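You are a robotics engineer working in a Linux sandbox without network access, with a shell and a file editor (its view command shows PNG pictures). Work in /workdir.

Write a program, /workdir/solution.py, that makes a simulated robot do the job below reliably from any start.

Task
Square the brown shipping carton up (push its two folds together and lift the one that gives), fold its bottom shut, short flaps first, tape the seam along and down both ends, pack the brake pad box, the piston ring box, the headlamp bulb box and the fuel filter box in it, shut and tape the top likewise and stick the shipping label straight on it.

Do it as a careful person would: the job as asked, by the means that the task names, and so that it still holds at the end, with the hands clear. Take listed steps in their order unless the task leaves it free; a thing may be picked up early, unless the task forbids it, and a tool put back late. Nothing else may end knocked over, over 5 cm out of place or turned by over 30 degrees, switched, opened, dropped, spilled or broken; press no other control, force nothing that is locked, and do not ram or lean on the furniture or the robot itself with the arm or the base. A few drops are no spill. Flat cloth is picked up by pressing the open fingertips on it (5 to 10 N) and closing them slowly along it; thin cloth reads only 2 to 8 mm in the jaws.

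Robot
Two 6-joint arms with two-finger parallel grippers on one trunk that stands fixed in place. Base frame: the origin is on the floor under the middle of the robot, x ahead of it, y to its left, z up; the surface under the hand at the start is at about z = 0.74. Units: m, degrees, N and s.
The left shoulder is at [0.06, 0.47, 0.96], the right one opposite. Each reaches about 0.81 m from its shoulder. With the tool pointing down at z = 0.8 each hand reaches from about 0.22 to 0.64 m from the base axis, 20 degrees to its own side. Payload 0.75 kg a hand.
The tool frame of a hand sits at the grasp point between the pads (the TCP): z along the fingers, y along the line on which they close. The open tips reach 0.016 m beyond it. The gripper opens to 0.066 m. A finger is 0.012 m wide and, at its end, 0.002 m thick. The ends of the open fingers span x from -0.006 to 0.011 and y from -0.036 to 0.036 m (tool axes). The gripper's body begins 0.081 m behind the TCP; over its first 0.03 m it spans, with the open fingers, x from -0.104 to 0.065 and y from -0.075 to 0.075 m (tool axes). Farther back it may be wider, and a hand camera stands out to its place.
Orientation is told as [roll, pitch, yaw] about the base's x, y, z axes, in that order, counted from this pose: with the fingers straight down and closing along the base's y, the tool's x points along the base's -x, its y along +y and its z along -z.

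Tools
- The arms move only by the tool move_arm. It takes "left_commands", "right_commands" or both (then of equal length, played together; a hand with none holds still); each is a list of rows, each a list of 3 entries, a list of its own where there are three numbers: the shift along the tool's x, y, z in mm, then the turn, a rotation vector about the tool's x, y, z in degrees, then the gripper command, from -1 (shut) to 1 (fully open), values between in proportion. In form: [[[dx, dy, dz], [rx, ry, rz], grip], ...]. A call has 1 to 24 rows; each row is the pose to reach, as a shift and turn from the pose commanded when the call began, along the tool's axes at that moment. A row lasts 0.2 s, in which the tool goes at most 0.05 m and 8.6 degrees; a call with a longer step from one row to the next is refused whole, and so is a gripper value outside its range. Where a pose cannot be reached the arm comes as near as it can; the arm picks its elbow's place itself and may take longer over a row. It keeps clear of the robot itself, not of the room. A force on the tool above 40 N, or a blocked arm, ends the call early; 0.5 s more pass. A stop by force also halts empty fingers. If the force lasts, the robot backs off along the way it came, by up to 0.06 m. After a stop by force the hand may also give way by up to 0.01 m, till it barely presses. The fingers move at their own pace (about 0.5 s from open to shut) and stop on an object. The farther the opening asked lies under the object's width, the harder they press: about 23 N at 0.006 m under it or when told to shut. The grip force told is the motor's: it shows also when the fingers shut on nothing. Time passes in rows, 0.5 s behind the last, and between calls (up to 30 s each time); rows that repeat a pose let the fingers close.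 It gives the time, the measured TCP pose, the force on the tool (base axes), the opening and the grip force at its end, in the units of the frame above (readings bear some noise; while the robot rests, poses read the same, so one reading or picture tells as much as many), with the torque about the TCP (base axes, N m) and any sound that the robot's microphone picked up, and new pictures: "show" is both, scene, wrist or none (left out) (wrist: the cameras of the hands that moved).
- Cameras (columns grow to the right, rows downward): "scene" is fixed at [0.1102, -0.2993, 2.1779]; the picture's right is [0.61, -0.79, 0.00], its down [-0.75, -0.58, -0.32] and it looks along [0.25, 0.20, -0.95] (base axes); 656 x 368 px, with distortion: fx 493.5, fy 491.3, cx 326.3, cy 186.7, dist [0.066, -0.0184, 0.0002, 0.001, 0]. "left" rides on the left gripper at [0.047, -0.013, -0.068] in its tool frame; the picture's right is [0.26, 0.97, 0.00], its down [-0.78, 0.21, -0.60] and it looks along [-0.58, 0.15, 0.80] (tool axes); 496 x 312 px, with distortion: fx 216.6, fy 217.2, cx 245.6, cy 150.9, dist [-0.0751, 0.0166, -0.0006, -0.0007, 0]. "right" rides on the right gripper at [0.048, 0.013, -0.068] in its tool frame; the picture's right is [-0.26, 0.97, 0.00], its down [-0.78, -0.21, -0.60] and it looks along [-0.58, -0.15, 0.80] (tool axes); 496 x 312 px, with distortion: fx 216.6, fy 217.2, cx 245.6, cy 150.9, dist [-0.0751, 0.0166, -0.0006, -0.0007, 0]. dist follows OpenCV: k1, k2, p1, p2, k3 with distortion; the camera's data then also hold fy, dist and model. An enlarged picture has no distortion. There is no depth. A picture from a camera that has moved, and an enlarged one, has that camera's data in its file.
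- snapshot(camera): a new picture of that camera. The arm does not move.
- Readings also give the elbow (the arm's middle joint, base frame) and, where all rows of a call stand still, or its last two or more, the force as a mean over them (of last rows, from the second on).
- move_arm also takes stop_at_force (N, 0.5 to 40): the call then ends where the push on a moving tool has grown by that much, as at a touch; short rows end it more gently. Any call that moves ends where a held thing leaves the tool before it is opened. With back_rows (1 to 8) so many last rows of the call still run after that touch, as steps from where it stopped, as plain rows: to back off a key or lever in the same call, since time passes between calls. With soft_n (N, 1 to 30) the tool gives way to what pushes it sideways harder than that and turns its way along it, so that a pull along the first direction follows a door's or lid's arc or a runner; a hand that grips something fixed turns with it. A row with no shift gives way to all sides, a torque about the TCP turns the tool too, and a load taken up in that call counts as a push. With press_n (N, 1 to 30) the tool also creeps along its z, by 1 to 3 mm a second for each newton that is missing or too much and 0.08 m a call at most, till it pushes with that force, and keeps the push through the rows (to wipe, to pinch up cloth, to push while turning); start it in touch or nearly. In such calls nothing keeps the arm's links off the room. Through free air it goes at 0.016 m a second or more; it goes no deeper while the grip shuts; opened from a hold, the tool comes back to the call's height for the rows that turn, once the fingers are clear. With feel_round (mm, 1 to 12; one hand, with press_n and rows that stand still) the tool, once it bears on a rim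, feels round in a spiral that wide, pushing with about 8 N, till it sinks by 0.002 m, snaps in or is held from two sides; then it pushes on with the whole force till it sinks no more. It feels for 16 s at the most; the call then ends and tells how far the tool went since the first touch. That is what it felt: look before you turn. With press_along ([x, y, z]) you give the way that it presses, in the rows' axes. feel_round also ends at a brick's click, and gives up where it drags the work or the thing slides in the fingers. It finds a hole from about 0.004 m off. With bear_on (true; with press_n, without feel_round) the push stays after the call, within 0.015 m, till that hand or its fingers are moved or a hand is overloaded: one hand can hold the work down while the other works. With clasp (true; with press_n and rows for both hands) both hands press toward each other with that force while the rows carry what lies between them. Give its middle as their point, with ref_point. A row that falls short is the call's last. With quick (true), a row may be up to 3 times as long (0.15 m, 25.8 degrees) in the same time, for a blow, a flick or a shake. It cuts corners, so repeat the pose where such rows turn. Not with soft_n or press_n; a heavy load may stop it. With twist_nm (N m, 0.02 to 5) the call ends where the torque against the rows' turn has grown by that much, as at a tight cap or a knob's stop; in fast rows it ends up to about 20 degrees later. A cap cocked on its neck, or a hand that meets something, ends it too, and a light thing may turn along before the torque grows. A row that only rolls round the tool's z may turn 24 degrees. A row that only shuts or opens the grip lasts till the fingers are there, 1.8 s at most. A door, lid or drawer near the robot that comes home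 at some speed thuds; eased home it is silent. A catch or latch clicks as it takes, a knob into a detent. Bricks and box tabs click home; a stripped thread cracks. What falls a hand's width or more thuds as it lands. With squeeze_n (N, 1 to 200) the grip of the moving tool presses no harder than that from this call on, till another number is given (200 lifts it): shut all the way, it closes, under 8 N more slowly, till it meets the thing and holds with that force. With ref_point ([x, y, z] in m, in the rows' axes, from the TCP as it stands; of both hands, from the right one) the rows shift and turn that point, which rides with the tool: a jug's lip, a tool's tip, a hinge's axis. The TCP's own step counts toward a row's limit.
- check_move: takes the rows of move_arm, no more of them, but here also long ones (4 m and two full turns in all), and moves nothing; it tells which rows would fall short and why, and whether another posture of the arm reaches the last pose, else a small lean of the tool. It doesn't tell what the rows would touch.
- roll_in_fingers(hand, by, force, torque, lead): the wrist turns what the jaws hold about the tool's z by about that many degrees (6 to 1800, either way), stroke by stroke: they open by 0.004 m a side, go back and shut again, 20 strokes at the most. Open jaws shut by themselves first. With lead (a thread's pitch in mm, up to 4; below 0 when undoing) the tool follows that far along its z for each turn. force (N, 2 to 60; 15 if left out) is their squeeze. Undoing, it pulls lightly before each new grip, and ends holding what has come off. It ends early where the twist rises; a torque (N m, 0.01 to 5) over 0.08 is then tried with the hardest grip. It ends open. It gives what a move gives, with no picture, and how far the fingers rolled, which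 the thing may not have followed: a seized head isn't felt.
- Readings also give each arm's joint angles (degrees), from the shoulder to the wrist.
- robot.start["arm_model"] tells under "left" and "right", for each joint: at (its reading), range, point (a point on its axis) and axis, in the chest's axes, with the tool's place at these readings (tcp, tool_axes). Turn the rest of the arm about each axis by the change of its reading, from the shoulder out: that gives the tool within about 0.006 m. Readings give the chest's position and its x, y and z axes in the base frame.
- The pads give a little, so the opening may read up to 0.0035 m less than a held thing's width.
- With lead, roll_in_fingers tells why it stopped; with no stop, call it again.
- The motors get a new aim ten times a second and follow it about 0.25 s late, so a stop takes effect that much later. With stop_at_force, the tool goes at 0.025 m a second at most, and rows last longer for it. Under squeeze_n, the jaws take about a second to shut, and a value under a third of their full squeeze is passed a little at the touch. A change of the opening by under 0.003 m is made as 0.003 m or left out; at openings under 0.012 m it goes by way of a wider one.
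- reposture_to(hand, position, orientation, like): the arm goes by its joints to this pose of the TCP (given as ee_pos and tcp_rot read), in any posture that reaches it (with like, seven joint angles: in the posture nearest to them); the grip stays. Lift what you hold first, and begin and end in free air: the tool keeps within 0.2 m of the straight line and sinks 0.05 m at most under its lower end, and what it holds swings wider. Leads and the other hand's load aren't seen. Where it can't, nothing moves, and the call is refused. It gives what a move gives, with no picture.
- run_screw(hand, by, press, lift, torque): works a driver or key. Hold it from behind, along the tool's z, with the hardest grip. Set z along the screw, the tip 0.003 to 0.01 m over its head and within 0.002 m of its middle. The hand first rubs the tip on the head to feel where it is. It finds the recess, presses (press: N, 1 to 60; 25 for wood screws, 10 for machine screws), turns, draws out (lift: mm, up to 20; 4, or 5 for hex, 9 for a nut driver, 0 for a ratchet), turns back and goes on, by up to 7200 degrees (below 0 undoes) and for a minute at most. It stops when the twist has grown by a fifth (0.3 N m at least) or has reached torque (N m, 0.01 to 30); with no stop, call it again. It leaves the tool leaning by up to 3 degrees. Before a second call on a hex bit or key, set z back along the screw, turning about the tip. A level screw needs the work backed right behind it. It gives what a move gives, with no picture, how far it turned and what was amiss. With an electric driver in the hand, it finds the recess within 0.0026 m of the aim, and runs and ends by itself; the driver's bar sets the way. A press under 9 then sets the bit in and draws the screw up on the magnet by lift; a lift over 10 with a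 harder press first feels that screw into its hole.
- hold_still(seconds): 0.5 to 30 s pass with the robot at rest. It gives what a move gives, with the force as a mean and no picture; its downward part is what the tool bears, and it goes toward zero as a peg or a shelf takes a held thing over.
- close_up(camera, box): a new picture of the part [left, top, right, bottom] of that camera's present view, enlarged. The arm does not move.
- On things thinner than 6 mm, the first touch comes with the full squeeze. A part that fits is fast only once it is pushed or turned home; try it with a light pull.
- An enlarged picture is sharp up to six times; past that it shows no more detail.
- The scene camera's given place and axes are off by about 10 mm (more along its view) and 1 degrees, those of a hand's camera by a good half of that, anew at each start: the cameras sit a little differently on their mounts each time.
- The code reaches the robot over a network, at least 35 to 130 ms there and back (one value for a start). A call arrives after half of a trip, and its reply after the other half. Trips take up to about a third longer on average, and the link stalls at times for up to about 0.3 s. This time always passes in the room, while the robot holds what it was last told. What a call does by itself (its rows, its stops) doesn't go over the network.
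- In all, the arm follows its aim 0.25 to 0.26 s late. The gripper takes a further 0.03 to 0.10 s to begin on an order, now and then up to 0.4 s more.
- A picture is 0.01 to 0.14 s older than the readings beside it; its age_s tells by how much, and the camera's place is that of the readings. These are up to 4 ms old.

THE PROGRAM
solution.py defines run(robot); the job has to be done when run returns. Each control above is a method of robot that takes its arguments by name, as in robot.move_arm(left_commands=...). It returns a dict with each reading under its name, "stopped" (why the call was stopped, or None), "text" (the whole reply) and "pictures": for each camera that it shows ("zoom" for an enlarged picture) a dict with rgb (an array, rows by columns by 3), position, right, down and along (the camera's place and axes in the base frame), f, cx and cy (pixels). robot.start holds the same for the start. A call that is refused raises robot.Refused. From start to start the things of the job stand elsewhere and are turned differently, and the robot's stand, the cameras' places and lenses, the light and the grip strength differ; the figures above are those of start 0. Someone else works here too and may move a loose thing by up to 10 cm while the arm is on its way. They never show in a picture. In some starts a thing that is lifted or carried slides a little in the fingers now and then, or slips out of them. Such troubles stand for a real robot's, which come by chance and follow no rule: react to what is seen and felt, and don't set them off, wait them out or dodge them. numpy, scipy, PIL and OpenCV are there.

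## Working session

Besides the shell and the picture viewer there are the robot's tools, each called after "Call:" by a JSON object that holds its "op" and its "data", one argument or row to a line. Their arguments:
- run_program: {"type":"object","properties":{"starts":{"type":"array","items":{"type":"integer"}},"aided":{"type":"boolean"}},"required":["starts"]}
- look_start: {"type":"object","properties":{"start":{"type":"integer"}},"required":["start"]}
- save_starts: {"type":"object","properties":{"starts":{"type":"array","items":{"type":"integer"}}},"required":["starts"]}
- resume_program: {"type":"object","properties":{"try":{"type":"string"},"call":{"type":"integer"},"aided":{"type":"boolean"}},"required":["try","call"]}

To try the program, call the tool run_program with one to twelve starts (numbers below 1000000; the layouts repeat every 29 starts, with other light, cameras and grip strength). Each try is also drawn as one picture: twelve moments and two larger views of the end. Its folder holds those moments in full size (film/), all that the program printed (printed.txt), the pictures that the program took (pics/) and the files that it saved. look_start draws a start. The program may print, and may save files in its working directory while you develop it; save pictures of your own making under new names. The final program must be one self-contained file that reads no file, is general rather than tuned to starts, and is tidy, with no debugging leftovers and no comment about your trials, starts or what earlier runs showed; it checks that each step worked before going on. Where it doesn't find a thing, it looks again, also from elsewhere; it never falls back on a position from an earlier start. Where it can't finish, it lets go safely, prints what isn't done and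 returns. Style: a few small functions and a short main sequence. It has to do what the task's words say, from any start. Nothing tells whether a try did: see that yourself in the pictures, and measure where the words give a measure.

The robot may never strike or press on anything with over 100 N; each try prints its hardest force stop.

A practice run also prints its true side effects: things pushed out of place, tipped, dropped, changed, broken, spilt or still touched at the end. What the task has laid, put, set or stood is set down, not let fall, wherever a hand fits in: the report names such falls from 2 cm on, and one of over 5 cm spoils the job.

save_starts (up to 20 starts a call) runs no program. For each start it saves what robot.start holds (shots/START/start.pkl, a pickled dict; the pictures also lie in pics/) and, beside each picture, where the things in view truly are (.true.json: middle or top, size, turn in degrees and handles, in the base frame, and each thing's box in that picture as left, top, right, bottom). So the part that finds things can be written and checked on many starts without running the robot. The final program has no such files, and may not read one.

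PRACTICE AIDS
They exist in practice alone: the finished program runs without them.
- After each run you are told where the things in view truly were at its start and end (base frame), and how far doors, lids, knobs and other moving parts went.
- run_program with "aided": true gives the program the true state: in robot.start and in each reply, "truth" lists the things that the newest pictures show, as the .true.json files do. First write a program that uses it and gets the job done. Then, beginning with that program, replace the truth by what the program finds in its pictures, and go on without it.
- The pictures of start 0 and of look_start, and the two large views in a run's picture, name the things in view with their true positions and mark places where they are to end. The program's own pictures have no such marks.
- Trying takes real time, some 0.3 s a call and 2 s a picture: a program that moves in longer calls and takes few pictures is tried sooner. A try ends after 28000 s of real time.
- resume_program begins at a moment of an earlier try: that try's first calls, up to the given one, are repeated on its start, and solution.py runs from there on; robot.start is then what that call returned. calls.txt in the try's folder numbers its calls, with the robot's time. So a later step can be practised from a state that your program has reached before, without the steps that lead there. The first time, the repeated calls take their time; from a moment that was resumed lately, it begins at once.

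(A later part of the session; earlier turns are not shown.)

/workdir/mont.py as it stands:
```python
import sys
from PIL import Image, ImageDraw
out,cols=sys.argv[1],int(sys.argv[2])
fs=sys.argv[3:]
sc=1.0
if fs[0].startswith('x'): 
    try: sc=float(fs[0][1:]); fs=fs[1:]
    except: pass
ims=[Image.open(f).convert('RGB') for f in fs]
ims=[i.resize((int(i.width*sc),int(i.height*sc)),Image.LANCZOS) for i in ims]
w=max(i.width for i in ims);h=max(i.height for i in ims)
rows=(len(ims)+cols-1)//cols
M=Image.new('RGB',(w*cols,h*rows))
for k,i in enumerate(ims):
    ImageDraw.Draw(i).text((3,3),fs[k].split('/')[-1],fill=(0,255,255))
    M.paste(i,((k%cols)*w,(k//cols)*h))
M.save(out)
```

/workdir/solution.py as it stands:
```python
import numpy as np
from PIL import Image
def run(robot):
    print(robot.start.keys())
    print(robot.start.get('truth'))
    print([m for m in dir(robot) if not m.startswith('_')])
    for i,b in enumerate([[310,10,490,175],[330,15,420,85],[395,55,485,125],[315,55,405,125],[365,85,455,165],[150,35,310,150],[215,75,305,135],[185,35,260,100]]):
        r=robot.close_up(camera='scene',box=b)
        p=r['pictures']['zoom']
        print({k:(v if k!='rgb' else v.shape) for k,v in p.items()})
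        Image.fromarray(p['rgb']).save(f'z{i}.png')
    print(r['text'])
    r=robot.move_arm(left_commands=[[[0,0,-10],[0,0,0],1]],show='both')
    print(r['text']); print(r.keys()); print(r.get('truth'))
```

```bash
cd /workdir; cat > lib.py <<'EOF'
import numpy as np, cv2, pickle, time
from PIL import Image
from scipy.spatial.transform import Rotation as Rot
np.set_printoptions(precision=3, suppress=True, linewidth=200)
X, Y, Z = np.eye(3)
R0 = np.diag([-1., 1., -1.])
HANDS = ('left', 'right')
def V(*a): return np.array(a, float)
def unit(v): v = np.asarray(v, float); return v / np.linalg.norm(v)
def rot(axis, deg): return Rot.from_rotvec(unit(axis) * np.radians(deg)).as_matrix()
def rotvec(R): return np.degrees(Rot.from_matrix(R).as_rotvec())
def rpy(r, p, y): return Rot.from_euler('xyz', [r, p, y], degrees=True).as_matrix() @ R0
def aim(z, y=None, x=None):
    z = unit(z)
    if y is None: y = np.cross(z, x)
    y = unit(np.asarray(y, float) - np.dot(y, z) * z)
    return np.column_stack([np.cross(y, z), y, z])
def pose(p, R=np.eye(3)):
    T = np.eye(4); T[:3, :3] = R; T[:3, 3] = p; return T
inv = np.linalg.inv
def at(T, p): return np.asarray(p, float) @ T[:3, :3].T + T[:3, 3]
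def shifted(T, d): return pose(T[:3, 3] + d, T[:3, :3])
def blend(A, B, t):
    w = Rot.from_matrix(A[:3, :3].T @ B[:3, :3]).as_rotvec()
    return pose(A[:3, 3] + t * (B[:3, 3] - A[:3, 3]), A[:3, :3] @ Rot.from_rotvec(w * t).as_matrix())
def gap(A, B):
    return np.linalg.norm(A[:3, 3] - B[:3, 3]), np.linalg.norm(rotvec(A[:3, :3].T @ B[:3, :3]))
def turned(T, point, axis, deg):
    R = rot(axis, deg); return pose(point + R @ (T[:3, 3] - point), R @ T[:3, :3])

# kinematics: q = yaw, shoulder, elbow, forearm roll, wrist pitch, tool roll
SIDE = {'left': 1, 'right': -1}
LO = V(-175, -104, 2, -175, -105, -175); HI = V(175, 70, 178, 175, 126, 175)
def fk(h, q, links=False):
    s = SIDE[h]; p = V(.06, .47 * s, .96)
    R = rot(Z, -s * q[0]) @ rot(Y, q[1]); e = p + R @ V(.06, 0, .3)
    R = R @ rot(Y, q[2]); w = e + R @ V(0, 0, .3)
    R = R @ rot(Z, -s * q[3]) @ rot(Y, q[4]) @ rot(Z, -s * q[5])
    T = pose(w + R[:, 2] * .2, R)
    return (T, p, e, w) if links else T
def ik(h, T, near=None):
    """Returns (q, stretch): stretch is the wrist's distance from the shoulder (max .606)."""
    s = SIDE[h]; d = T[:3, 3] - .2 * T[:3, 2] - V(.06, .47 * s, .96)
    az = np.degrees(np.arctan2(d[1], d[0])); r = np.hypot(d[0], d[1]); D = np.linalg.norm(d)
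    a, b = np.hypot(.06, .3), .3; Dc = min(D, a + b - 1e-6)
    up = np.degrees(np.arctan2(r, d[2]) - np.arccos((a * a + Dc * Dc - b * b) / (2 * a * Dc)))
    bend = 180 - np.degrees(np.arccos((a * a + b * b - Dc * Dc) / (2 * a * b)))
    q1, q2 = up - 11.31, bend + 11.31
    M = (rot(Z, az) @ rot(Y, q1 + q2)).T @ T[:3, :3]
    q4 = np.degrees(np.arccos(np.clip(M[2, 2], -1, 1)))
    q3 = np.degrees(np.arctan2(M[1, 2], M[0, 2])); q5 = np.degrees(np.arctan2(M[2, 1], -M[2, 0]))
    wrap = lambda x: (x + 180) % 360 - 180
    c = [V(-s * az, q1, q2, -s * q3, q4, -s * q5), V(-s * az, q1, q2, wrap(-s * q3 + 180), -q4, wrap(-s * q5 + 180))]
    if near is None: near = V(0, 0, 0, 0, 90, 0)
    c.sort(key=lambda q: np.abs(q - near)[3:].sum())
    return c[0], D

class Bot:
    def __init__(s, robot):
        s.robot = robot; s.last = robot.start; s.truth = {}; s.n = 0
        s.grip = {h: float(np.clip(robot.start[h + '_finger_gap'] / .033 - 1, -1, 1)) for h in HANDS}
        for h in HANDS:
            if robot.start[h + '_grasp_force'] > 3: s.grip[h] = -1
        s.note(robot.start)
    def note(s, r):
        if 'left_ee_pos' in r: s.last = r
        for t in r.get('truth') or []: s.truth[t['name'].replace('brown shipping carton ', '')] = t
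        return r
    def call(s, name, **kw):
        s.n += 1
        return s.note(getattr(s.robot, name)(**kw))
    def T(s, h): return pose(s.last[h + '_ee_pos'], rpy(*s.last[h + '_tcp_rot']))
    def q(s, h): return np.delete(np.array(s.last[h + '_joint angles'], float), 2)
    def F(s, h): return np.array(s.last[h + '_ft_force'], float)
    def gap(s, h): return s.last[h + '_finger_gap']
    def move(s, left=None, right=None, v=.15, w=35, grip=None, start=None, rest=0, **kw):
        """Paths are lists of poses (equal length if both)."""
        P = {h: ([p] if isinstance(p, np.ndarray) else list(p)) for h, p in (('left', left), ('right', right)) if p is not None}
        n = max(len(p) for p in P.values())
        for h in P:
            P[h] = [(start or {}).get(h, s.T(h))] + P[h] + [P[h][-1]] * (n - len(P[h]))
        s.grip.update(grip or {})
        rows = {h: [P[h][0]] for h in P}
        for i in range(n):
            k = max(max(g[0] / (v * .2), g[1] / (w * .2)) for g in (gap(P[h][i], P[h][i + 1]) for h in P))
            k = max(1, int(np.ceil(k - 1e-6)))
            for h in P: rows[h] += [blend(P[h][i], P[h][i + 1], (j + 1) / k) for j in range(k)]
        for h in P: rows[h] += [rows[h][-1]] * rest
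        N = len(next(iter(rows.values()))) - 1
        for i in range(0, N, 24):
            a = dict(kw)
            if i + 24 < N: a.pop('show', None)
            for h in P:
                B = inv(rows[h][i])
                a[h + '_commands'] = [[((B @ T)[:3, 3] * 1000).tolist(), rotvec((B @ T)[:3, :3]).tolist(), float(s.grip[h])] for T in rows[h][i + 1:i + 25]]
            r = s.call('move_arm', **a)
            if r['stopped']:
                print('   STOP', s.n, r['stopped']); break
        return r
    def go(s, left=None, right=None, tol=.003, **kw):
        show = kw.pop('show', None)
        r = s.move(left, right, **kw)
        end = {h: (p if isinstance(p, np.ndarray) else p[-1]) for h, p in (('left', left), ('right', right)) if p is not None}
        for _ in range(2):
            if r['stopped']: break
            off = {h: T for h, T in end.items() if gap(s.T(h), T)[0] > tol or gap(s.T(h), T)[1] > 2}
            if not off: break
            r = s.move(**off)
        return r
    def hand(s, rest=3, squeeze=None, **g):
        s.grip.update(g)
        kw = {h + '_commands': [[[0, 0, 0], [0, 0, 0], float(v)]] * rest for h, v in g.items()}
        if squeeze: kw['squeeze_n'] = squeeze
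        return s.call('move_arm', **kw)
    def jump(s, h, T, like=None):
        e = Rot.from_matrix(T[:3, :3] @ R0).as_euler('xyz', degrees=True)
        kw = {} if like is None else {'like': np.insert(like, 2, 0).tolist()}
        return s.call('reposture_to', hand=h, position=T[:3, 3].tolist(), orientation=e.tolist(), **kw)
    def snap(s, cam, name=None):
        p = s.call('snapshot', camera=cam)['pictures'][cam]
        if name: s.save(p, name)
        return p
    def zoom(s, cam, box, name=None):
        p = s.call('close_up', camera=cam, box=[int(round(b)) for b in box])['pictures']['zoom']
        if name: s.save(p, name)
        return p
    def save(s, p, name):
        Image.fromarray(p['rgb']).save(name + '.png')
        pickle.dump(dict(p, last={k: v for k, v in s.last.items() if k != 'pictures'}, truth=dict(s.truth)), open(name + '.pkl', 'wb'))
    def see(s, point, size, name, cam='scene'):
        p = s.scene if cam == 'scene' else s.snap(cam)
        u = project(p, point); d = np.linalg.norm(point - p['position']); r = size / d * p['f']
        H, W = p['rgb'].shape[:2]
        return s.zoom(cam, [max(0, u[0] - r), max(0, u[1] - r * .57), min(W, u[0] + r), min(H, u[1] + r * .57)], name)
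    def state(s, tag=''):
        print(f'[{s.n}] t={s.last["time_s"]} {tag}')
        for h in HANDS:
            print('    ', h[0], np.array(s.last[h + '_ee_pos']), s.last[h + '_tcp_rot'], 'F', s.last[h + '_ft_force'], 'gap', s.gap(h), 'q', s.q(h).round().astype(int))
    def angles(s):
        return ' '.join(f"{''.join(w[0] for w in k.split())}={t['now']:.0f}" for k, t in sorted(s.truth.items()) if 'now' in t)

def project(p, P):
    d = np.asarray(P, float) - p['position']
    x, y, z = d @ p['right'], d @ p['down'], d @ p['along']
    x, y = x / z, y / z
    if 'dist' in p:
        k1, k2, p1, p2 = p['dist'][:4]; r2 = x * x + y * y; f = 1 + k1 * r2 + k2 * r2 * r2
        x, y = x * f + 2 * p1 * x * y + p2 * (r2 + 2 * x * x), y * f + p1 * (r2 + 2 * y * y) + 2 * p2 * x * y
    return np.stack([x * p['f'] + p['cx'], y * p.get('fy', p['f']) + p['cy']], -1)
def rays(p, uv):
    uv = np.asarray(uv, float)
    K = np.array([[p['f'], 0, p['cx']], [0, p.get('fy', p['f']), p['cy']], [0, 0, 1]])
    n = cv2.undistortPoints(uv.reshape(-1, 1, 2), K, np.asarray(p.get('dist', np.zeros(5)), float)).reshape(uv.shape)
    return n[..., :1] * p['right'] + n[..., 1:] * p['down'] + p['along']
def on_plane(p, uv, z):
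    d = rays(p, uv); return p['position'] + d * ((z - p['position'][2]) / d[..., 2:])
CAM = {'left': (V(.047, -.013, -.068), V(-.58, .15, .80)), 'right': (V(.048, .013, -.068), V(-.58, -.15, .80))}
def begin(robot):
    b = Bot(robot)
    b.scene = (robot.start.get('pictures') or {}).get('scene') or b.snap('scene')
    return b
EOF
cat > mk.sh <<'EOF'
#!/bin/bash
cat lib.py "$@" > solution.py; python3 -m py_compile solution.py && echo ok
EOF
chmod +x mk.sh
python3 - <<'EOF'
from lib import *
for n in [0,5,11]:
    s=pickle.load(open(f'shots/{n}/start.pkl','rb'))
    for h in HANDS:
        q=np.delete(s[h+'_joint angles'],2)
        T=pose(s[h+'_ee_pos'],rpy(*s[h+'_tcp_rot']))
        print(gap(fk(h,q),T), q, ik(h,T))
EOF
cat > e1.py <<'EOF'
def run(robot):
    b = begin(robot)
    b.go(right=pose(V(.3,-.45,1.05), rpy(0,0,0)))
    b.state()
    views = [(V(.50,.37,.93), rpy(0,15,0)), (V(.57,.37,.87), rpy(0,20,0)), (V(.55,.42,.90), rpy(0,0,-90)), (V(.36,.36,.88), rpy(0,15,0)), (V(.56,.30,.86), rpy(0,20,80))]
    for i,(p,R) in enumerate(views):
        print(ik('left', pose(p,R)))
        b.move(left=pose(p,R)); b.state('open loop')
        b.go(left=pose(p,R)); b.state('closed')
        b.snap('left', f'g{i}')
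        t0=time.time()
        b.see(V(.62,.37,.78) if i!=3 else V(.45,.37,.78), .07, f'gz{i}', 'left')
    b.go(left=pose(V(.25,.45,1.05), rpy(0,0,0)))
    b.see(V(.5,.375,.78), .22, 'gs')
    b.see(V(.62,.375,.78), .1, 'gs2')
    b.snap('scene','s')
EOF
./mk.sh e1.py
```

```text
(np.float64(0.0005005227624212679), np.float64(0.11368672049218352)) [52.4 18.3 72.4  0.1 90.2 52. ] (array([52.376, 18.255, 72.439,  0.043, 90.227, 52.072]), np.float64(0.5217582885398976))
(np.float64(0.0004944770455520325), np.float64(0.126680939111897)) [51.2 12.2 77.1  0.  91.7 50.9] (array([51.178, 12.11 , 77.138,  0.025, 91.674, 50.975]), np.float64(0.5086905904665596))
(np.float64(0.0008265288038327988), np.float64(0.1466145653581402)) [53.  21.6 63.4  0.1 96.1 52.7] (array([53.002, 21.455, 63.495, -0.008, 96.05 , 52.697]), np.float64(0.5441934442504276))
(np.float64(0.0007294119276907272), np.float64(0.02361966826137619)) [41.3  9.9 79.8  0.  91.2 41.1] (array([41.36 ,  9.817, 79.858,  0.009, 91.246, 41.157]), np.float64(0.5007323186500999))
(np.float64(0.0007321615579641236), np.float64(0.1322661747129453)) [52.5 19.1 68.5  0.1 93.3 52.2] (array([52.507, 19.004, 68.654,  0.126, 93.324, 52.309]), np.float64(0.5316484645648747))
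(np.float64(0.0006633798479985405), np.float64(0.07029405427501365)) [-45.    2.1  95.6  -0.2  84.  -44.9] (array([-44.958,   2.05 ,  95.584,  -0.138,  84.064, -44.829]), np.float64(0.4493498126893911))
ok
```

Call:
{"op": "run_program", "data": {
  "starts": [0],
  "aided": true
}}

```text
start 0: the program ran to its end; ended at 32 s after 36 calls; force stops 0; side effects: none; picture: runs/004_start0/film.png
truly, at the start (base frame, m): brake pad box middle [0.385, -0.308, 0.764], turned -11.0 degrees; brown shipping carton inside top [0.425, 0.125, 0.828], turned -90.0 degrees; piston ring box middle [0.372, -0.407, 0.76], turned -4.0 degrees; headlamp bulb box middle [0.534, -0.327, 0.769], turned -6.0 degrees; fuel filter box middle [0.521, -0.426, 0.768], turned -9.0 degrees; shipping label middle [0.555, 0.522, 0.824], turned -90.0 degrees; brown shipping carton left bottom flap middle [0.38, 0.16, 0.749], turned to 0.0 degrees (shut 90.0, open 0.0); brown shipping carton front bottom flap middle [0.376, 0.125, 0.742], turned to 0.0 degrees (shut 90.0, open 0.0); brown shipping carton left wall middle [0.47, 0.16, 0.749], turned to 2.0 degrees (shut 90.0, open 0.0); brown shipping carton back bottom flap middle [0.376, -0.045, 0.752], turned to 0.0 degrees (shut 90.0, open 0.0); brown shipping carton back wall middle [0.47, -0.045, 0.752], turned to 178.0 degrees (shut 90.0, open 0.0); brown shipping carton left top flap middle [0.56, 0.16, 0.749], turned to 0.0 degrees (shut 90.0, open 0.0); brown shipping carton front top flap middle [0.564, 0.125, 0.742], turned to 0.0 degrees (shut 90.0, open 0.0); brown shipping carton back top flap middle [0.564, -0.045, 0.752], turned to 0.0 degrees (shut 90.0, open 0.0); spares board middle [0.463,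 -0.368, 0.75], turned -97.0 degrees; red tape gun middle [0.494, 0.375, 0.778], turned 0.0 degrees
truly, at the end (base frame, m): brown shipping carton middle [0.47, 0.125, 0.742], turned -90.0 degrees; brake pad box middle [0.385, -0.308, 0.764], turned -11.0 degrees; brown shipping carton inside top [0.425, 0.125, 0.828], turned -90.0 degrees; piston ring box middle [0.372, -0.407, 0.76], turned -4.0 degrees; headlamp bulb box middle [0.534, -0.327, 0.769], turned -6.0 degrees; fuel filter box middle [0.521, -0.426, 0.768], turned -9.0 degrees; shipping label middle [0.555, 0.522, 0.824], turned -90.0 degrees; spares board middle [0.463, -0.368, 0.75], turned -97.0 degrees; red tape gun middle [0.494, 0.375, 0.778], turned 0.0 degrees; tape board middle [0.495, 0.44, 0.75], turned -90.0 degrees; label feeder middle [0.581, 0.522, 0.786], turned -90.0 degrees; brown shipping carton left bottom flap middle [0.38, 0.16, 0.749], turned to 0.0 degrees (shut 90.0, open 0.0)
truly, parts that move: brown shipping carton left bottom flap turns from 90 (shut) to 0 (open) degrees: 0 at the start, 0 to 0 on the way, 0 at the end; brown shipping carton front bottom flap turns from 90 (shut) to 0 (open) degrees: 0 at the start, 0 to 0 on the way, 0 at the end; brown shipping carton left wall turns from 90 (shut) to 0 (open) degrees: 2 at the start, 2 to 2 on the way, 2 at the end; brown shipping carton back bottom flap turns from 90 (shut) to 0 (open) degrees: 0 at the start, 0 to 0 on the way, 0 at the end; brown shipping carton back wall turns from 90 (shut) to 0 (open) degrees: 178 at the start, 178 to 178 on the way, 178 at the end; brown shipping carton left top flap turns from 90 (shut) to 0 (open) degrees: 0 at the start, 0 to 0 on the way, 0 at the end; brown shipping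 carton front top flap turns from 90 (shut) to 0 (open) degrees: 0 at the start, 0 to 0 on the way, 0 at the end; brown shipping carton back top flap turns from 90 (shut) to 0 (open) degrees: 0 at the start, 0 to 0 on the way, 0 at the end
 [ 0.299 -0.451  1.049] [0.5, 0.2, 0.2] F [3.1, 0.8, 1.2] gap 0.0659 q [  4 -22 115   0  88   4]
[4] t=7.1 closed
     l [0.501 0.37  0.93 ] [-0.3, 14.8, -0.2] F [-8.5, 1.8, -1.9] gap 0.0659 q [11 32 70  3 93 11]
     r [ 0.299 -0.451  1.049] [0.5, 0.2, 0.2] F [3.0, 0.2, 0.7] gap 0.0659 q [  4 -22 115   0  88   4]
(array([  9.809,  58.47 ,  33.021,   3.517, 108.208,  10.328]), np.float64(0.5950992983445231))
[8] t=8.9 open loop
     l [0.572 0.369 0.869] [0.6, 20.2, 0.2] F [-12.1, 2.2, 0.0] gap 0.0659 q [ 10  60  30   3 110  11]
     r [ 0.298 -0.451  1.049] [0.5, 0.2, 0.2] F [2.8, 0.5, -0.1] gap 0.0659 q [  4 -22 115   0  88   4]
[10] t=10.5 closed
     l [0.57 0.37 0.87] [-0.2, 20.2, 0.0] F [-2.5, 0.5, -3.2] gap 0.0659 q [ 10  59  33   4 109  10]
     r [ 0.298 -0.451  1.049] [0.5, 0.2, 0.2] F [2.7, 0.7, 0.1] gap 0.0659 q [  4 -23 115   0  88   4]
(array([  5.826,  30.855,  75.957,  -0.   ,  73.188, -84.174]), np.float64(0.5120546845796844))
[14] t=14.3 open loop
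     l [0.551 0.421 0.904] [0.7, -0.1, -90.1] F [9.4, -2.0, -0.3] gap 0.0659 q [  6  30  76   0  73 -84]
     r [ 0.298 -0.451  1.049] [0.5, 0.2, 0.1] F [2.6, 0.6, 0.5] gap 0.0659 q [  4 -23 115   0  88   4]
[17] t=16.6 closed
     l [0.549 0.42  0.901] [-0.1, 0.1, -89.7] F [-6.4, 1.1, -0.6] gap 0.0659 q [  6  31  76   0  73 -84]
     r [ 0.298 -0.451  1.049] [0.5, 0.2, 0.1] F [2.7, 1.0, 0.1] gap 0.0659 q [  4 -23 115   0  88   4]
(array([ 17.365,  11.811, 112.286,   4.706,  70.309,  15.218]), np.float64(0.3855498138646319))
[21] t=20.3 open loop
     l [0.364 0.361 0.876] [0.4, 15.2, -0.4] F [7.4, -1.4, -2.0] gap 0.0659 q [ 17  13 112   4  70  15]
     r [ 0.298 -0.451  1.05 ] [0.5, 0.2, 0.1] F [2.1, 0.4, -0.5] gap 0.0659 q [  4 -23 115   0  88   4]
[22] t=21.1 closed
     l [0.361 0.359 0.879] [0.0, 14.8, 0.2] F [5.8, -2.0, -1.6] gap 0.0659 q [ 18  12 112   5  70  16]
     r [ 0.297 -0.451  1.05 ] [0.5, 0.2, 0.1] F [2.1, 0.5, -0.2] gap 0.0659 q [  4 -23 115   0  88   4]
(array([11.338, 40.333, 69.526, 21.21 , 70.929, 84.197]), np.float64(0.5294209025441526))
[26] t=24.6 open loop
     l [0.554 0.3   0.863] [0.3, 20.0, 79.7] F [-7.8, 1.3, 0.2] gap 0.0659 q [11 39 71 21 71 84]
     r [ 0.297 -0.451  1.05 ] [0.5, 0.2, 0.1] F [2.1, 0.9, 0.1] gap 0.0659 q [  4 -23 115   0  88   4]
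[27] t=25.3 closed
     l [0.561 0.299 0.861] [-0.2, 20.0, 80.2] F [-7.9, 1.8, 0.7] gap 0.0659 q [11 40 70 21 71 84]
     r [ 0.297 -0.451  1.05 ] [0.5, 0.2, 0.1] F [2.4, 1.4, -0.1] gap 0.0659 q [  4 -23 115   0  88   4]
```

```bash
cd /workdir; R=runs/004_start0; python3 mont.py v/a.png 3 $R/g0.png $R/gz0.png $R/gz1.png $R/g2.png $R/gz2.png $R/gz4.png $R/g3.png $R/gs.png $R/gs2.png
```

```text
(no output)
```

View /workdir/v/a.png

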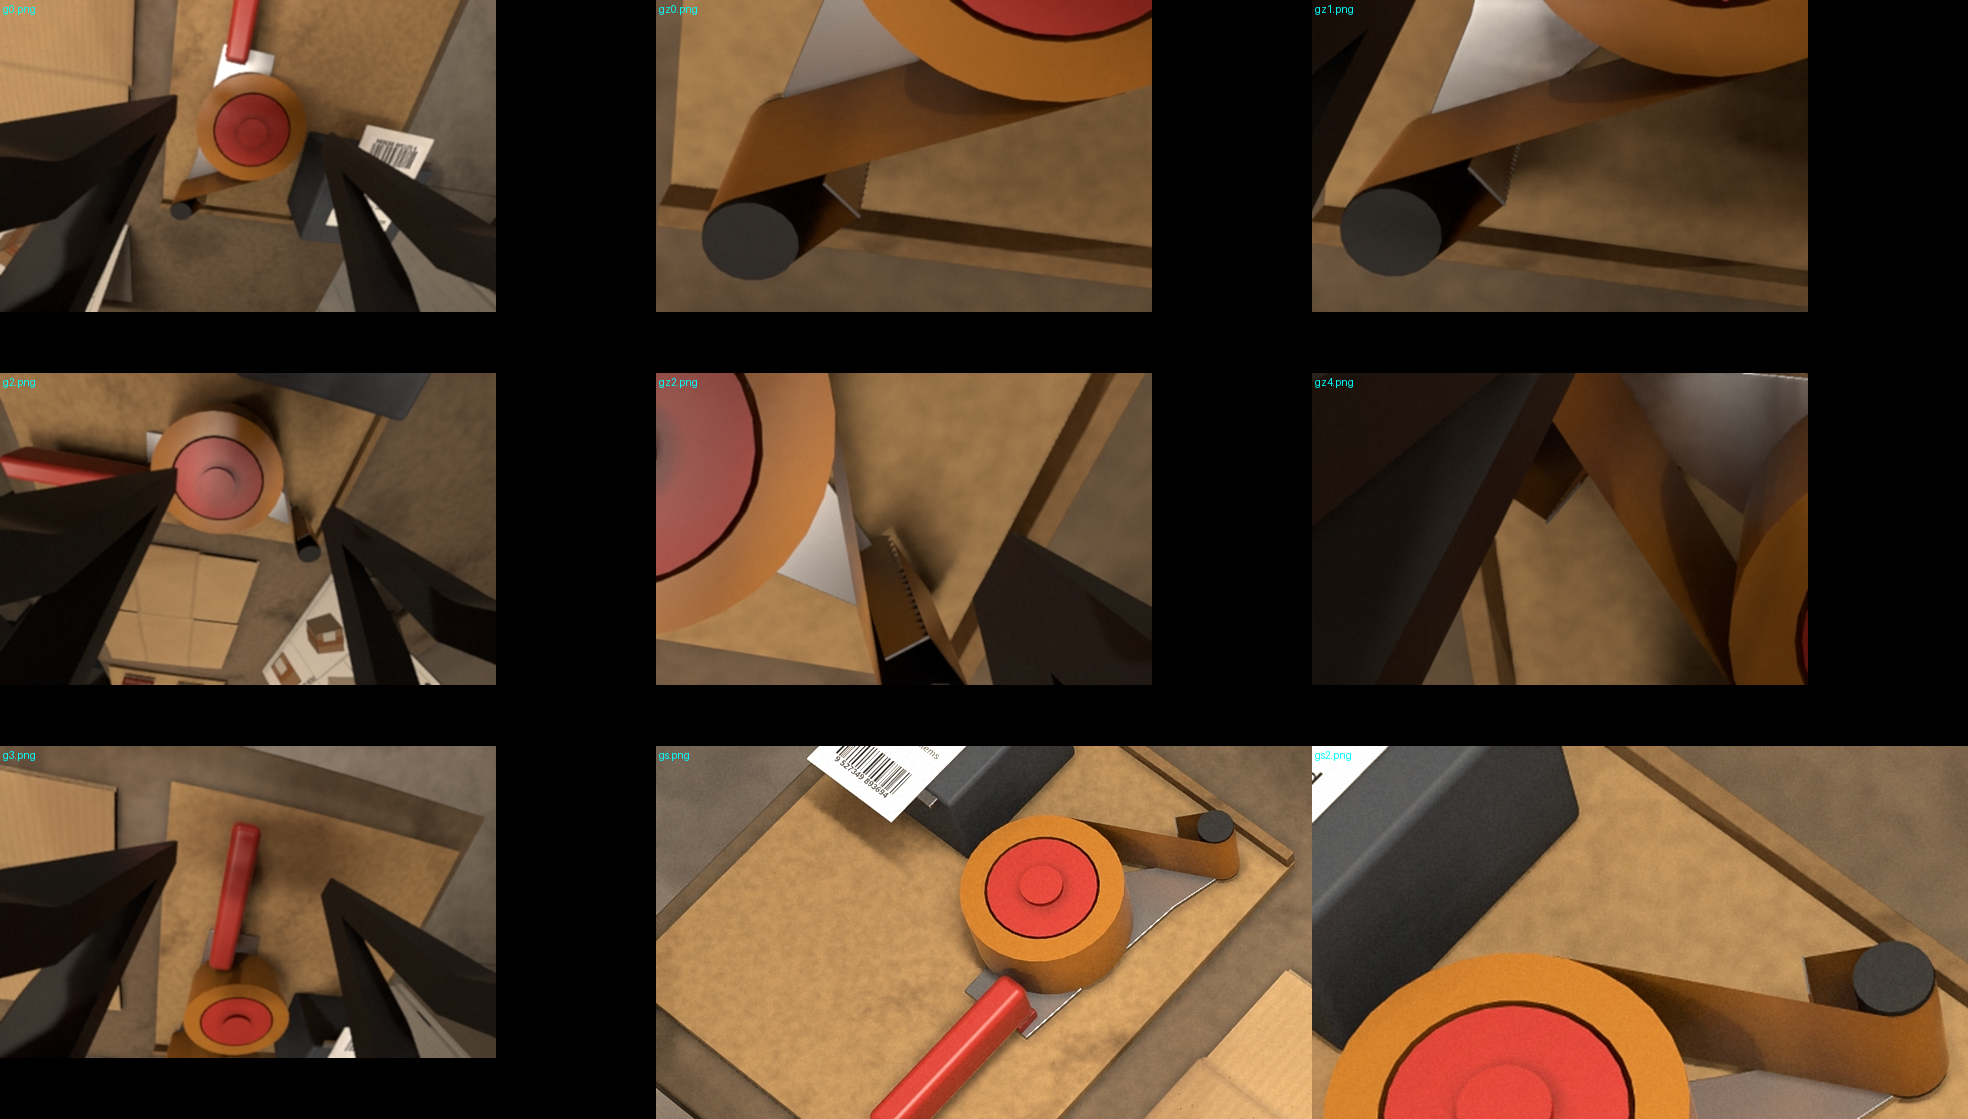

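```bash
cd /workdir; cat >> lib.py <<'EOF'
_log = []
def log(*a):
    with open('log.txt', 'a') as f: print(*a, file=f)
import builtins
print = lambda *a, **k: builtins.print(*a, **k) if k else (log(*a) if __name__ != 'lib' else builtins.print(*a))
def tip(p, R, d=.016): return pose(np.asarray(p, float) - R[:, 2] * d, R)
def lean(az, tilt, roll=0):
    """Tool pointing `tilt` degrees off straight down, toward azimuth az; camera side below."""
    return rot(Z, az) @ rot(Y, -tilt) @ R0 @ rot(Z, roll)
def tips(b, h): return at(b.T(h), V(0, 0, .016))
EOF
cat > rect.py <<'EOF'
from lib import *
def rectify(p, x0,x1,y0,y1,z,res=.0005):
    xs=np.arange(x1,x0,-res); ys=np.arange(y1,y0,-res)
    P=np.stack([np.repeat(xs[:,None],len(ys),1),np.repeat(ys[None],len(xs),0),np.full((len(xs),len(ys)),z)],-1)
    u=project(p,P).astype(np.float32)
    im=cv2.remap(p['rgb'],u[...,0],u[...,1],cv2.INTER_CUBIC)
    for x in np.arange(np.ceil(x0*50)/50,x1,.02):
        r=int((x1-x)/res); im[r,::4]=(0,255,255); cv2.putText(im,'%.2f'%x,(0,r),0,.35,(255,255,255))
    for y in np.arange(np.ceil(y0*50)/50,y1,.02):
        c=int((y1-y)/res); im[::4,c]=(0,255,255); cv2.putText(im,'%.2f'%y,(c,10),0,.35,(255,255,255))
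    return im
EOF
python3 - <<'EOF'
from rect import *
p=pickle.load(open('runs/004_start0/gs.pkl','rb'))
Image.fromarray(np.hstack([rectify(p,.33,.69,.28,.47,z,.0004) for z in (.803,.752)])).save('v/a.png')
EOF
cat > e2.py <<'EOF'
def run(robot):
    b = begin(robot)
    RL, RR = lean(-90, 10), lean(90, 20)
    b.go(left=tip(V(.47,.268,.80), RL), right=tip(V(.47,-.19,.80), RR)); b.state('above')
    b.go(left=tip(V(.47,.268,.76), RL), right=tip(V(.47,-.19,.76), RR)); b.state('above')
    b.snap('left','l0'); b.snap('right','r0')
    for i in range(7):
        d = V(0,0,-.005)
        b.move(left=shifted(b.T('left'), d), right=shifted(b.T('right'), d))
        log('down', i, tips(b,'left'), b.F('left'), tips(b,'right'), b.F('right'))
    d = V(0,0,.011)
    b.move(left=shifted(b.T('left'), d), right=shifted(b.T('right'), d))
    log('up', tips(b,'left'), b.F('left'), tips(b,'right'), b.F('right'))
    for i in range(7):
        d = V(0,.005,0)
        b.move(left=shifted(b.T('left'), -d), right=shifted(b.T('right'), d))
        log('in', i, tips(b,'left'), b.F('left'), tips(b,'right'), b.F('right'))
    b.snap('left','l1'); b.snap('right','r1'); b.snap('scene','s1'); log(b.angles())
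    for a in range(4, 41, 4):
        dy = .17*(np.cos(np.radians(a-4))-np.cos(np.radians(a))); dz = .17*(np.sin(np.radians(a))-np.sin(np.radians(a-4)))
        b.move(right=shifted(b.T('right'), V(0,dy,dz)), v=.05, show='scene' if a%8==0 else 'none')
        log('arc', a, tips(b,'left'), b.F('left'), tips(b,'right'), b.F('right'), b.angles())
    b.snap('left','l2'); b.snap('right','r2'); b.see(V(.47,.04,.78),.3,'s2')
    log(b.n)
EOF
./mk.sh e2.py
```

```text
ok
```

View /workdir/v/a.png

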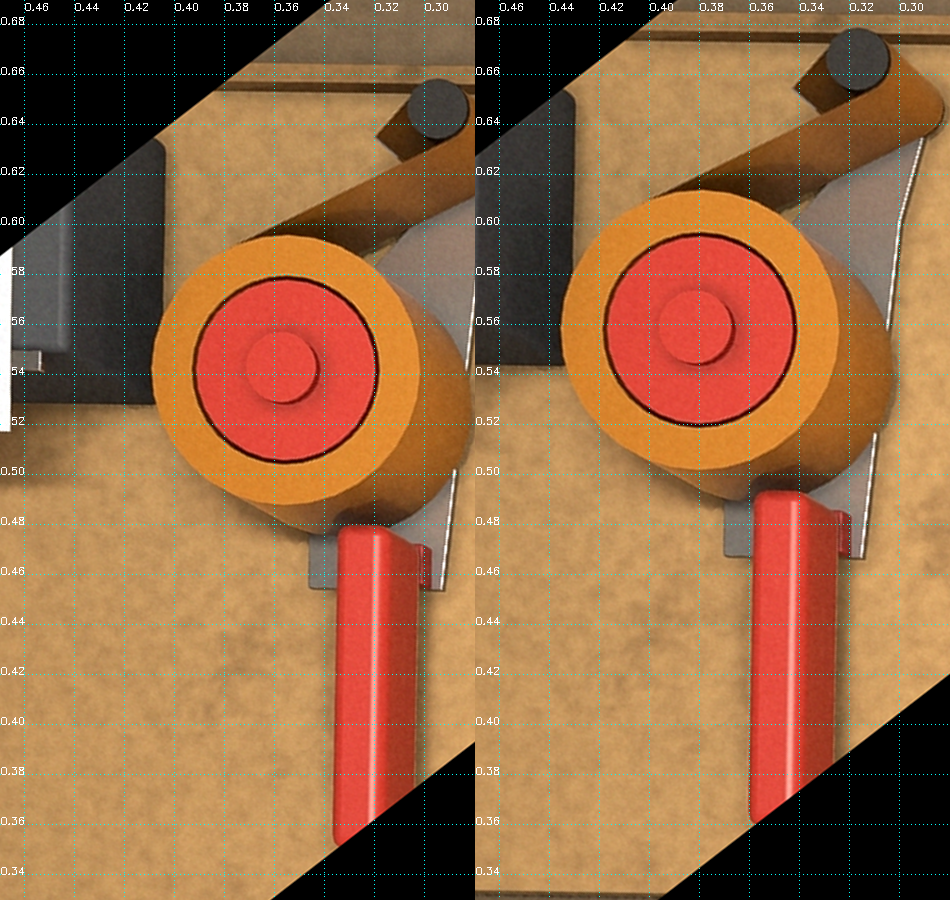

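Call:
{"op": "run_program", "data": {
  "starts": [0],
  "aided": true
}}

```text
start 0: the program ran to its end; ended at 29 s after 37 calls; force stops 1, the hardest at 43 N; side effects: none; picture: runs/005_start0/film.png
truly, at the start (base frame, m): brake pad box middle [0.385, -0.308, 0.764], turned -11.0 degrees; brown shipping carton inside top [0.425, 0.125, 0.828], turned -90.0 degrees; piston ring box middle [0.372, -0.407, 0.76], turned -4.0 degrees; headlamp bulb box middle [0.534, -0.327, 0.769], turned -6.0 degrees; fuel filter box middle [0.521, -0.426, 0.768], turned -9.0 degrees; shipping label middle [0.555, 0.522, 0.824], turned -90.0 degrees; brown shipping carton left bottom flap middle [0.38, 0.16, 0.749], turned to 0.0 degrees (shut 90.0, open 0.0); brown shipping carton front bottom flap middle [0.376, 0.125, 0.742], turned to 0.0 degrees (shut 90.0, open 0.0); brown shipping carton left wall middle [0.47, 0.16, 0.749], turned to 2.0 degrees (shut 90.0, open 0.0); brown shipping carton back bottom flap middle [0.376, -0.045, 0.752], turned to 0.0 degrees (shut 90.0, open 0.0); brown shipping carton back wall middle [0.47, -0.045, 0.752], turned to 178.0 degrees (shut 90.0, open 0.0); brown shipping carton left top flap middle [0.56, 0.16, 0.749], turned to 0.0 degrees (shut 90.0, open 0.0); brown shipping carton front top flap middle [0.564, 0.125, 0.742], turned to 0.0 degrees (shut 90.0, open 0.0); brown shipping carton back top flap middle [0.564, -0.045, 0.752], turned to 0.0 degrees (shut 90.0, open 0.0); spares board middle [0.463, -0.368, 0.75], turned -97.0 degrees; red tape gun middle [0.494, 0.375, 0.778], turned 0.0 degrees
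truly, at the end (base frame, m): brown shipping carton middle [0.47, 0.125, 0.742], turned -90.0 degrees; brake pad box middle [0.385, -0.308, 0.764], turned -11.0 degrees; brown shipping carton inside top [0.426, 0.125, 0.828], turned -90.0 degrees; piston ring box middle [0.372, -0.407, 0.76], turned -4.0 degrees; headlamp bulb box middle [0.534, -0.327, 0.769], turned -6.0 degrees; fuel filter box middle [0.521, -0.426, 0.768], turned -9.0 degrees; shipping label middle [0.555, 0.522, 0.824], turned -90.0 degrees; brown shipping carton left wall middle [0.471, 0.16, 0.749], turned to 2.0 degrees (shut 90.0, open 0.0); brown shipping carton left top flap middle [0.561, 0.16, 0.749], turned to 0.0 degrees (shut 90.0, open 0.0); brown shipping carton left bottom flap middle [0.381, 0.161, 0.749], turned to 0.0 degrees (shut 90.0, open 0.0); brown shipping carton back wall middle [0.47, -0.045, 0.752], turned to 178.0 degrees (shut 90.0, open 0.0); brown shipping carton front top flap middle [0.564, 0.125, 0.742], turned to 0.0 degrees (shut 90.0, open 0.0); brown shipping carton front bottom flap middle [0.377, 0.126, 0.742], turned to 0.0 degrees (shut 90.0, open 0.0); red tape gun middle [0.494, 0.375, 0.778], turned 0.0 degrees; brown shipping carton right top flap middle [0.56, -0.08, 0.745], turned to -0.0 degrees (shut 90.0, open 0.0); brown shipping carton back bottom flap middle [0.376, -0.044, 0.752], turned to 0.0 degrees (shut 90.0, open 0.0)
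truly, parts that move: brown shipping carton left bottom flap turns from 90 (shut) to 0 (open) degrees: 0 at the start, 0 to 0 on the way, 0 at the end; brown shipping carton front bottom flap turns from 90 (shut) to 0 (open) degrees: 0 at the start, 0 to 0 on the way, 0 at the end; brown shipping carton left wall turns from 90 (shut) to 0 (open) degrees: 2 at the start, 2 to 2 on the way, 2 at the end; brown shipping carton back bottom flap turns from 90 (shut) to 0 (open) degrees: 0 at the start, 0 to 0 on the way, 0 at the end; brown shipping carton back wall turns from 90 (shut) to 0 (open) degrees: 178 at the start, 178 to 178 on the way, 178 at the end; brown shipping carton left top flap turns from 90 (shut) to 0 (open) degrees: 0 at the start, 0 to 0 on the way, 0 at the end; brown shipping carton front top flap turns from 90 (shut) to 0 (open) degrees: 0 at the start, 0 to 0 on the way, 0 at the end; brown shipping carton back top flap turns from 90 (shut) to 0 (open) degrees: 0 at the start, 0 to 0 on the way, 0 at the end
```

```bash
cd /workdir; R=runs/005_start0; cat $R/log.txt;  python3 mont.py v/a.png 3 $R/l0.png $R/l1.png $R/l2.png $R/r0.png $R/r1.png $R/r2.png
```

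```text
[2] t=4.2 above
     l [0.47  0.269 0.815] [0.0, -10.2, -90.1] F [-4.7, 1.1, 1.5] gap 0.0659 q [ 22  30  96  12  50 -76]
     r [ 0.472 -0.195  0.815] [0.1, -20.2, 89.9] F [-6.6, -3.0, 1.0] gap 0.0659 q [ 27  34  92  24  48 -79]
[4] t=5.9 above
     l [0.471 0.271 0.775] [0.1, -10.0, -90.1] F [1.3, -0.5, 2.7] gap 0.0659 q [ 22  35  98  13  45 -77]
     r [ 0.471 -0.195  0.775] [-0.1, -20.2, 90.0] F [0.2, 0.9, 1.9] gap 0.0659 q [ 27  38  93  27  43 -82]
down 0 [0.471 0.268 0.755] [ 0.1 -0.6  2.4] [ 0.47  -0.19   0.754] [ 1.7 -0.1  3.6]
down 1 [0.47  0.268 0.75 ] [ 0.  -0.9  2.1] [ 0.469 -0.191  0.749] [1.  0.2 2.5]
down 2 [0.47  0.269 0.745] [0.8 0.1 2.7] [ 0.469 -0.191  0.746] [-2.2 -2.5  6.2]
down 3 [0.47  0.268 0.742] [-1.   0.3  7. ] [ 0.469 -0.191  0.746] [-3.8 -4.1 13.6]
down 4 [0.471 0.269 0.742] [-4.6  3.7 16. ] [ 0.469 -0.191  0.745] [-9.2 -8.  23.7]
down 5 [0.471 0.269 0.742] [-8.3  4.8 26.1] [ 0.47  -0.191  0.745] [-11.  -11.1  31.5]
   STOP 13 stopped in row 1 (right hand): the force on the tool passed its limit at 43 N (the readings are from after the stop); the commanded pose is now the measured one
down 6 [0.47  0.269 0.742] [-3.4  1.3  7. ] [ 0.47  -0.191  0.746] [-3.3 -1.9  4.2]
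up [0.468 0.269 0.744] [ 2.7 -1.3 -4.9] [ 0.467 -0.192  0.746] [ 2.2  1.7 -5. ]
in 0 [0.467 0.266 0.745] [ 0.9  0.1 -3.5] [ 0.466 -0.189  0.747] [-1.  -1.1 -3.3]
in 1 [0.467 0.262 0.747] [-2.9  1.7 -3.2] [ 0.466 -0.185  0.749] [-0.9 -0.9 -2.5]
in 2 [0.469 0.256 0.75 ] [-3.2  1.7 -1.8] [ 0.467 -0.179  0.752] [-3.4 -2.7 -0.8]
in 3 [0.47  0.25  0.752] [-3.9  2.7 -0.5] [ 0.469 -0.174  0.755] [-3.9 -1.9  0.1]
in 4 [0.471 0.246 0.754] [-5.   2.6  1. ] [ 0.471 -0.167  0.758] [-5.8 -3.   1.4]
in 5 [0.47  0.24  0.755] [-6.   2.9  1. ] [ 0.471 -0.162  0.759] [-5.9 -2.8  1.8]
in 6 [0.47  0.235 0.755] [-6.7  3.3  1.3] [ 0.471 -0.158  0.759] [-6.2 -4.4  1.7]
bbf=0 btf=0 bw=178 fbf=0 ftf=0 lbf=0 ltf=0 lw=2 rbf=-0 rtf=-0 rw=2
arc 4 [0.47  0.235 0.755] [-5.4  2.6  0.4] [ 0.468 -0.159  0.759] [-0.8 -0.5 -3.3] bbf=0 btf=0 bw=178 fbf=0 ftf=0 lbf=0 ltf=0 lw=2 rbf=-0 rtf=-0 rw=2
arc 8 [0.47  0.235 0.755] [-5.5  2.7  0.7] [ 0.466 -0.158  0.767] [ 2.1  1.3 -4.4] bbf=0 btf=0 bw=178 fbf=0 ftf=0 lbf=0 ltf=0 lw=2 rbf=-0 rtf=-0 rw=2
arc 12 [0.471 0.235 0.755] [-3.6  2.7  2. ] [ 0.466 -0.156  0.779] [ 0.   0.5 -4.5] bbf=0 btf=0 bw=178 fbf=0 ftf=0 lbf=0 ltf=0 lw=2 rbf=-0 rtf=-0 rw=2
arc 16 [0.471 0.235 0.755] [-4.7  1.9  1.6] [ 0.468 -0.154  0.789] [ 0.5  0.6 -3.7] bbf=0 btf=0 bw=178 fbf=0 ftf=0 lbf=0 ltf=0 lw=2 rbf=-0 rtf=-0 rw=2
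arc 20 [0.471 0.235 0.755] [-4.4  1.3  1.6] [ 0.466 -0.15   0.801] [ 0.8 -0.3 -4.4] bbf=0 btf=0 bw=178 fbf=0 ftf=0 lbf=0 ltf=0 lw=2 rbf=-0 rtf=-0 rw=2
arc 24 [0.471 0.235 0.755] [-4.1  1.9  1.5] [ 0.466 -0.146  0.812] [ 1.1  0.2 -4.3] bbf=0 btf=0 bw=178 fbf=0 ftf=0 lbf=0 ltf=0 lw=2 rbf=-0 rtf=-0 rw=2
arc 28 [0.471 0.234 0.755] [-3.8  2.1  1. ] [ 0.466 -0.141  0.822] [ 0.1  0.4 -3.6] bbf=0 btf=0 bw=178 fbf=0 ftf=0 lbf=0 ltf=0 lw=2 rbf=-0 rtf=-0 rw=2
arc 32 [0.471 0.234 0.755] [-4.6  1.   1. ] [ 0.465 -0.134  0.832] [ 1.4  0.6 -3.8] bbf=0 btf=0 bw=178 fbf=0 ftf=0 lbf=0 ltf=0 lw=2 rbf=-0 rtf=-0 rw=2
arc 36 [0.471 0.234 0.755] [-2.7  1.7  1.3] [ 0.465 -0.128  0.843] [ 0.   0.2 -3.8] bbf=0 btf=0 bw=178 fbf=0 ftf=0 lbf=0 ltf=0 lw=2 rbf=-0 rtf=-0 rw=2
arc 40 [0.471 0.234 0.755] [-2.5  0.7  0.8] [ 0.465 -0.121  0.852] [ 0.1  0.  -4. ] bbf=0 btf=0 bw=178 fbf=0 ftf=0 lbf=0 ltf=0 lw=2 rbf=-0 rtf=-0 rw=2
37
```

View /workdir/v/a.png

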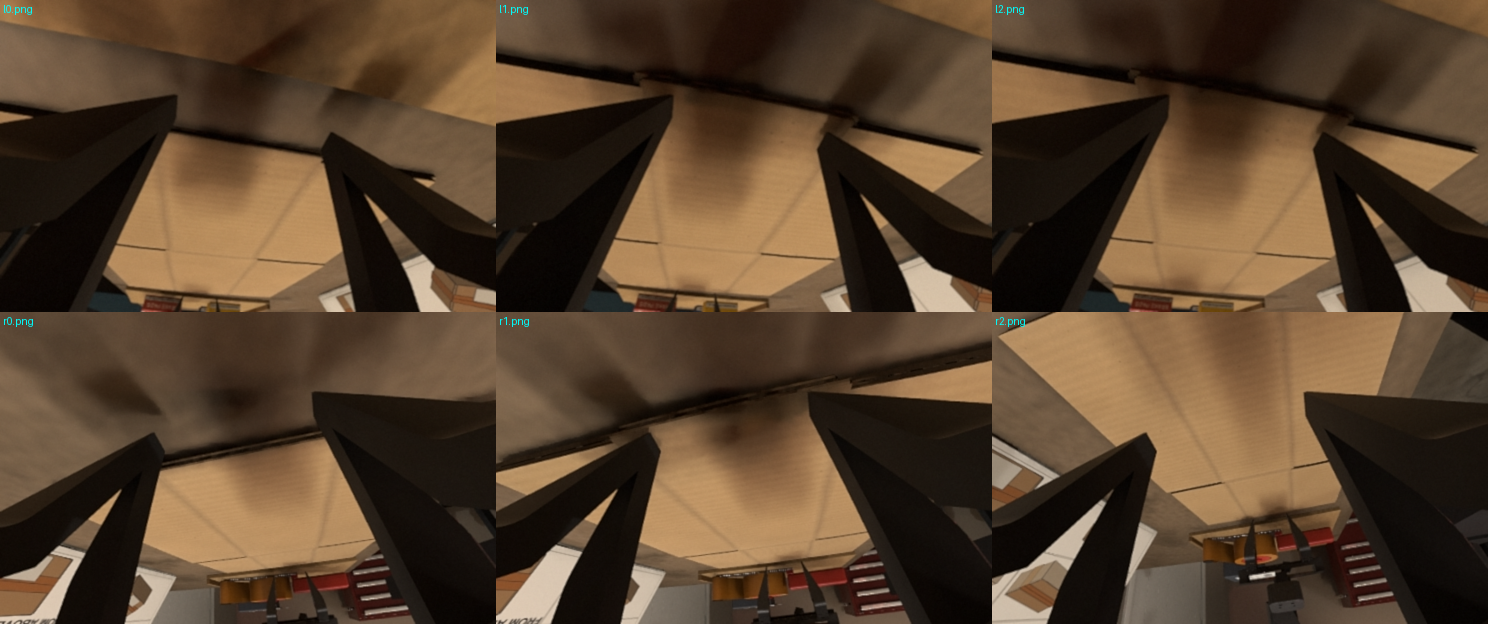

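```bash
cd /workdir; python3 - <<'EOF'
s=open('lib.py').read()
s=s.replace("""        s.note(robot.start)
""","""        s.note(robot.start)
        s.cmd = {h: s.T(h) for h in HANDS}
""")
s=s.replace("[(start or {}).get(h, s.T(h))]","[s.cmd[h]]")
s=s.replace("""            if r['stopped']:
                print('   STOP', s.n, r['stopped']); break
""","""            for h in P: s.cmd[h] = rows[h][min(i + 24, N)]
            extra = [l for l in r['text'].split('\\n') if not l.startswith(('left', 'right', 'chest', 'time_s'))]
            if extra: print('   NOTE', s.n, ' | '.join(extra)[:400])
            if r['stopped']:
                for h in P: s.cmd[h] = s.T(h)
                break
""")
s=s.replace("""            off = {h: T for h, T in end.items() if""","""            off = {h: pose(s.cmd[h][:3, 3] + T[:3, 3] - s.T(h)[:3, 3], T[:3, :3] @ s.T(h)[:3, :3].T @ s.cmd[h][:3, :3]) for h, T in end.items() if""")
s=s.replace("""        return s.call('reposture_to', hand=h, position=T[:3, 3].tolist(), orientation=e.tolist(), **kw)""","""        r = s.call('reposture_to', hand=h, position=T[:3, 3].tolist(), orientation=e.tolist(), **kw)
        if r['stopped']: print('   JUMP', r['stopped'])
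        s.cmd[h] = s.T(h) if r['stopped'] else T
        return r""")
open('lib.py','w').write(s)
EOF
cat > e2.py <<'EOF'
def run(robot):
    b = begin(robot)
    RL, RR = lean(-90, 10), lean(90, 20)
    b.move(left=tip(V(.47,.268,.80), RL), right=tip(V(.47,-.19,.80), RR))
    b.move(left=tip(V(.47,.268,.740), RL), right=tip(V(.47,-.19,.743), RR), v=.06)
    def rep(*a): log(b.n, *a, 'L', tips(b,'left'), b.F('left'), 'R', tips(b,'right'), b.F('right'), b.angles())
    rep()
    for d in (.01,.015,.02,.025):
        b.move(left=tip(V(.47,.268-d,.740), RL), right=tip(V(.47,-.19+d,.743), RR), v=.06); rep(d)
    b.snap('left','l1'); b.snap('right','r1')
    for a in range(4, 41, 4):
        p = V(.47, .005-.168*np.cos(np.radians(a)), .743+.168*np.sin(np.radians(a)))
        b.move(right=tip(p,RR), v=.05, show='scene' if a%8==0 else 'none'); rep(a)
    b.snap('left','l2'); b.snap('right','r2'); b.see(V(.47,.04,.78),.3,'s2')
    log(b.n)
EOF
./mk.sh e2.py
```

```text
ok
```

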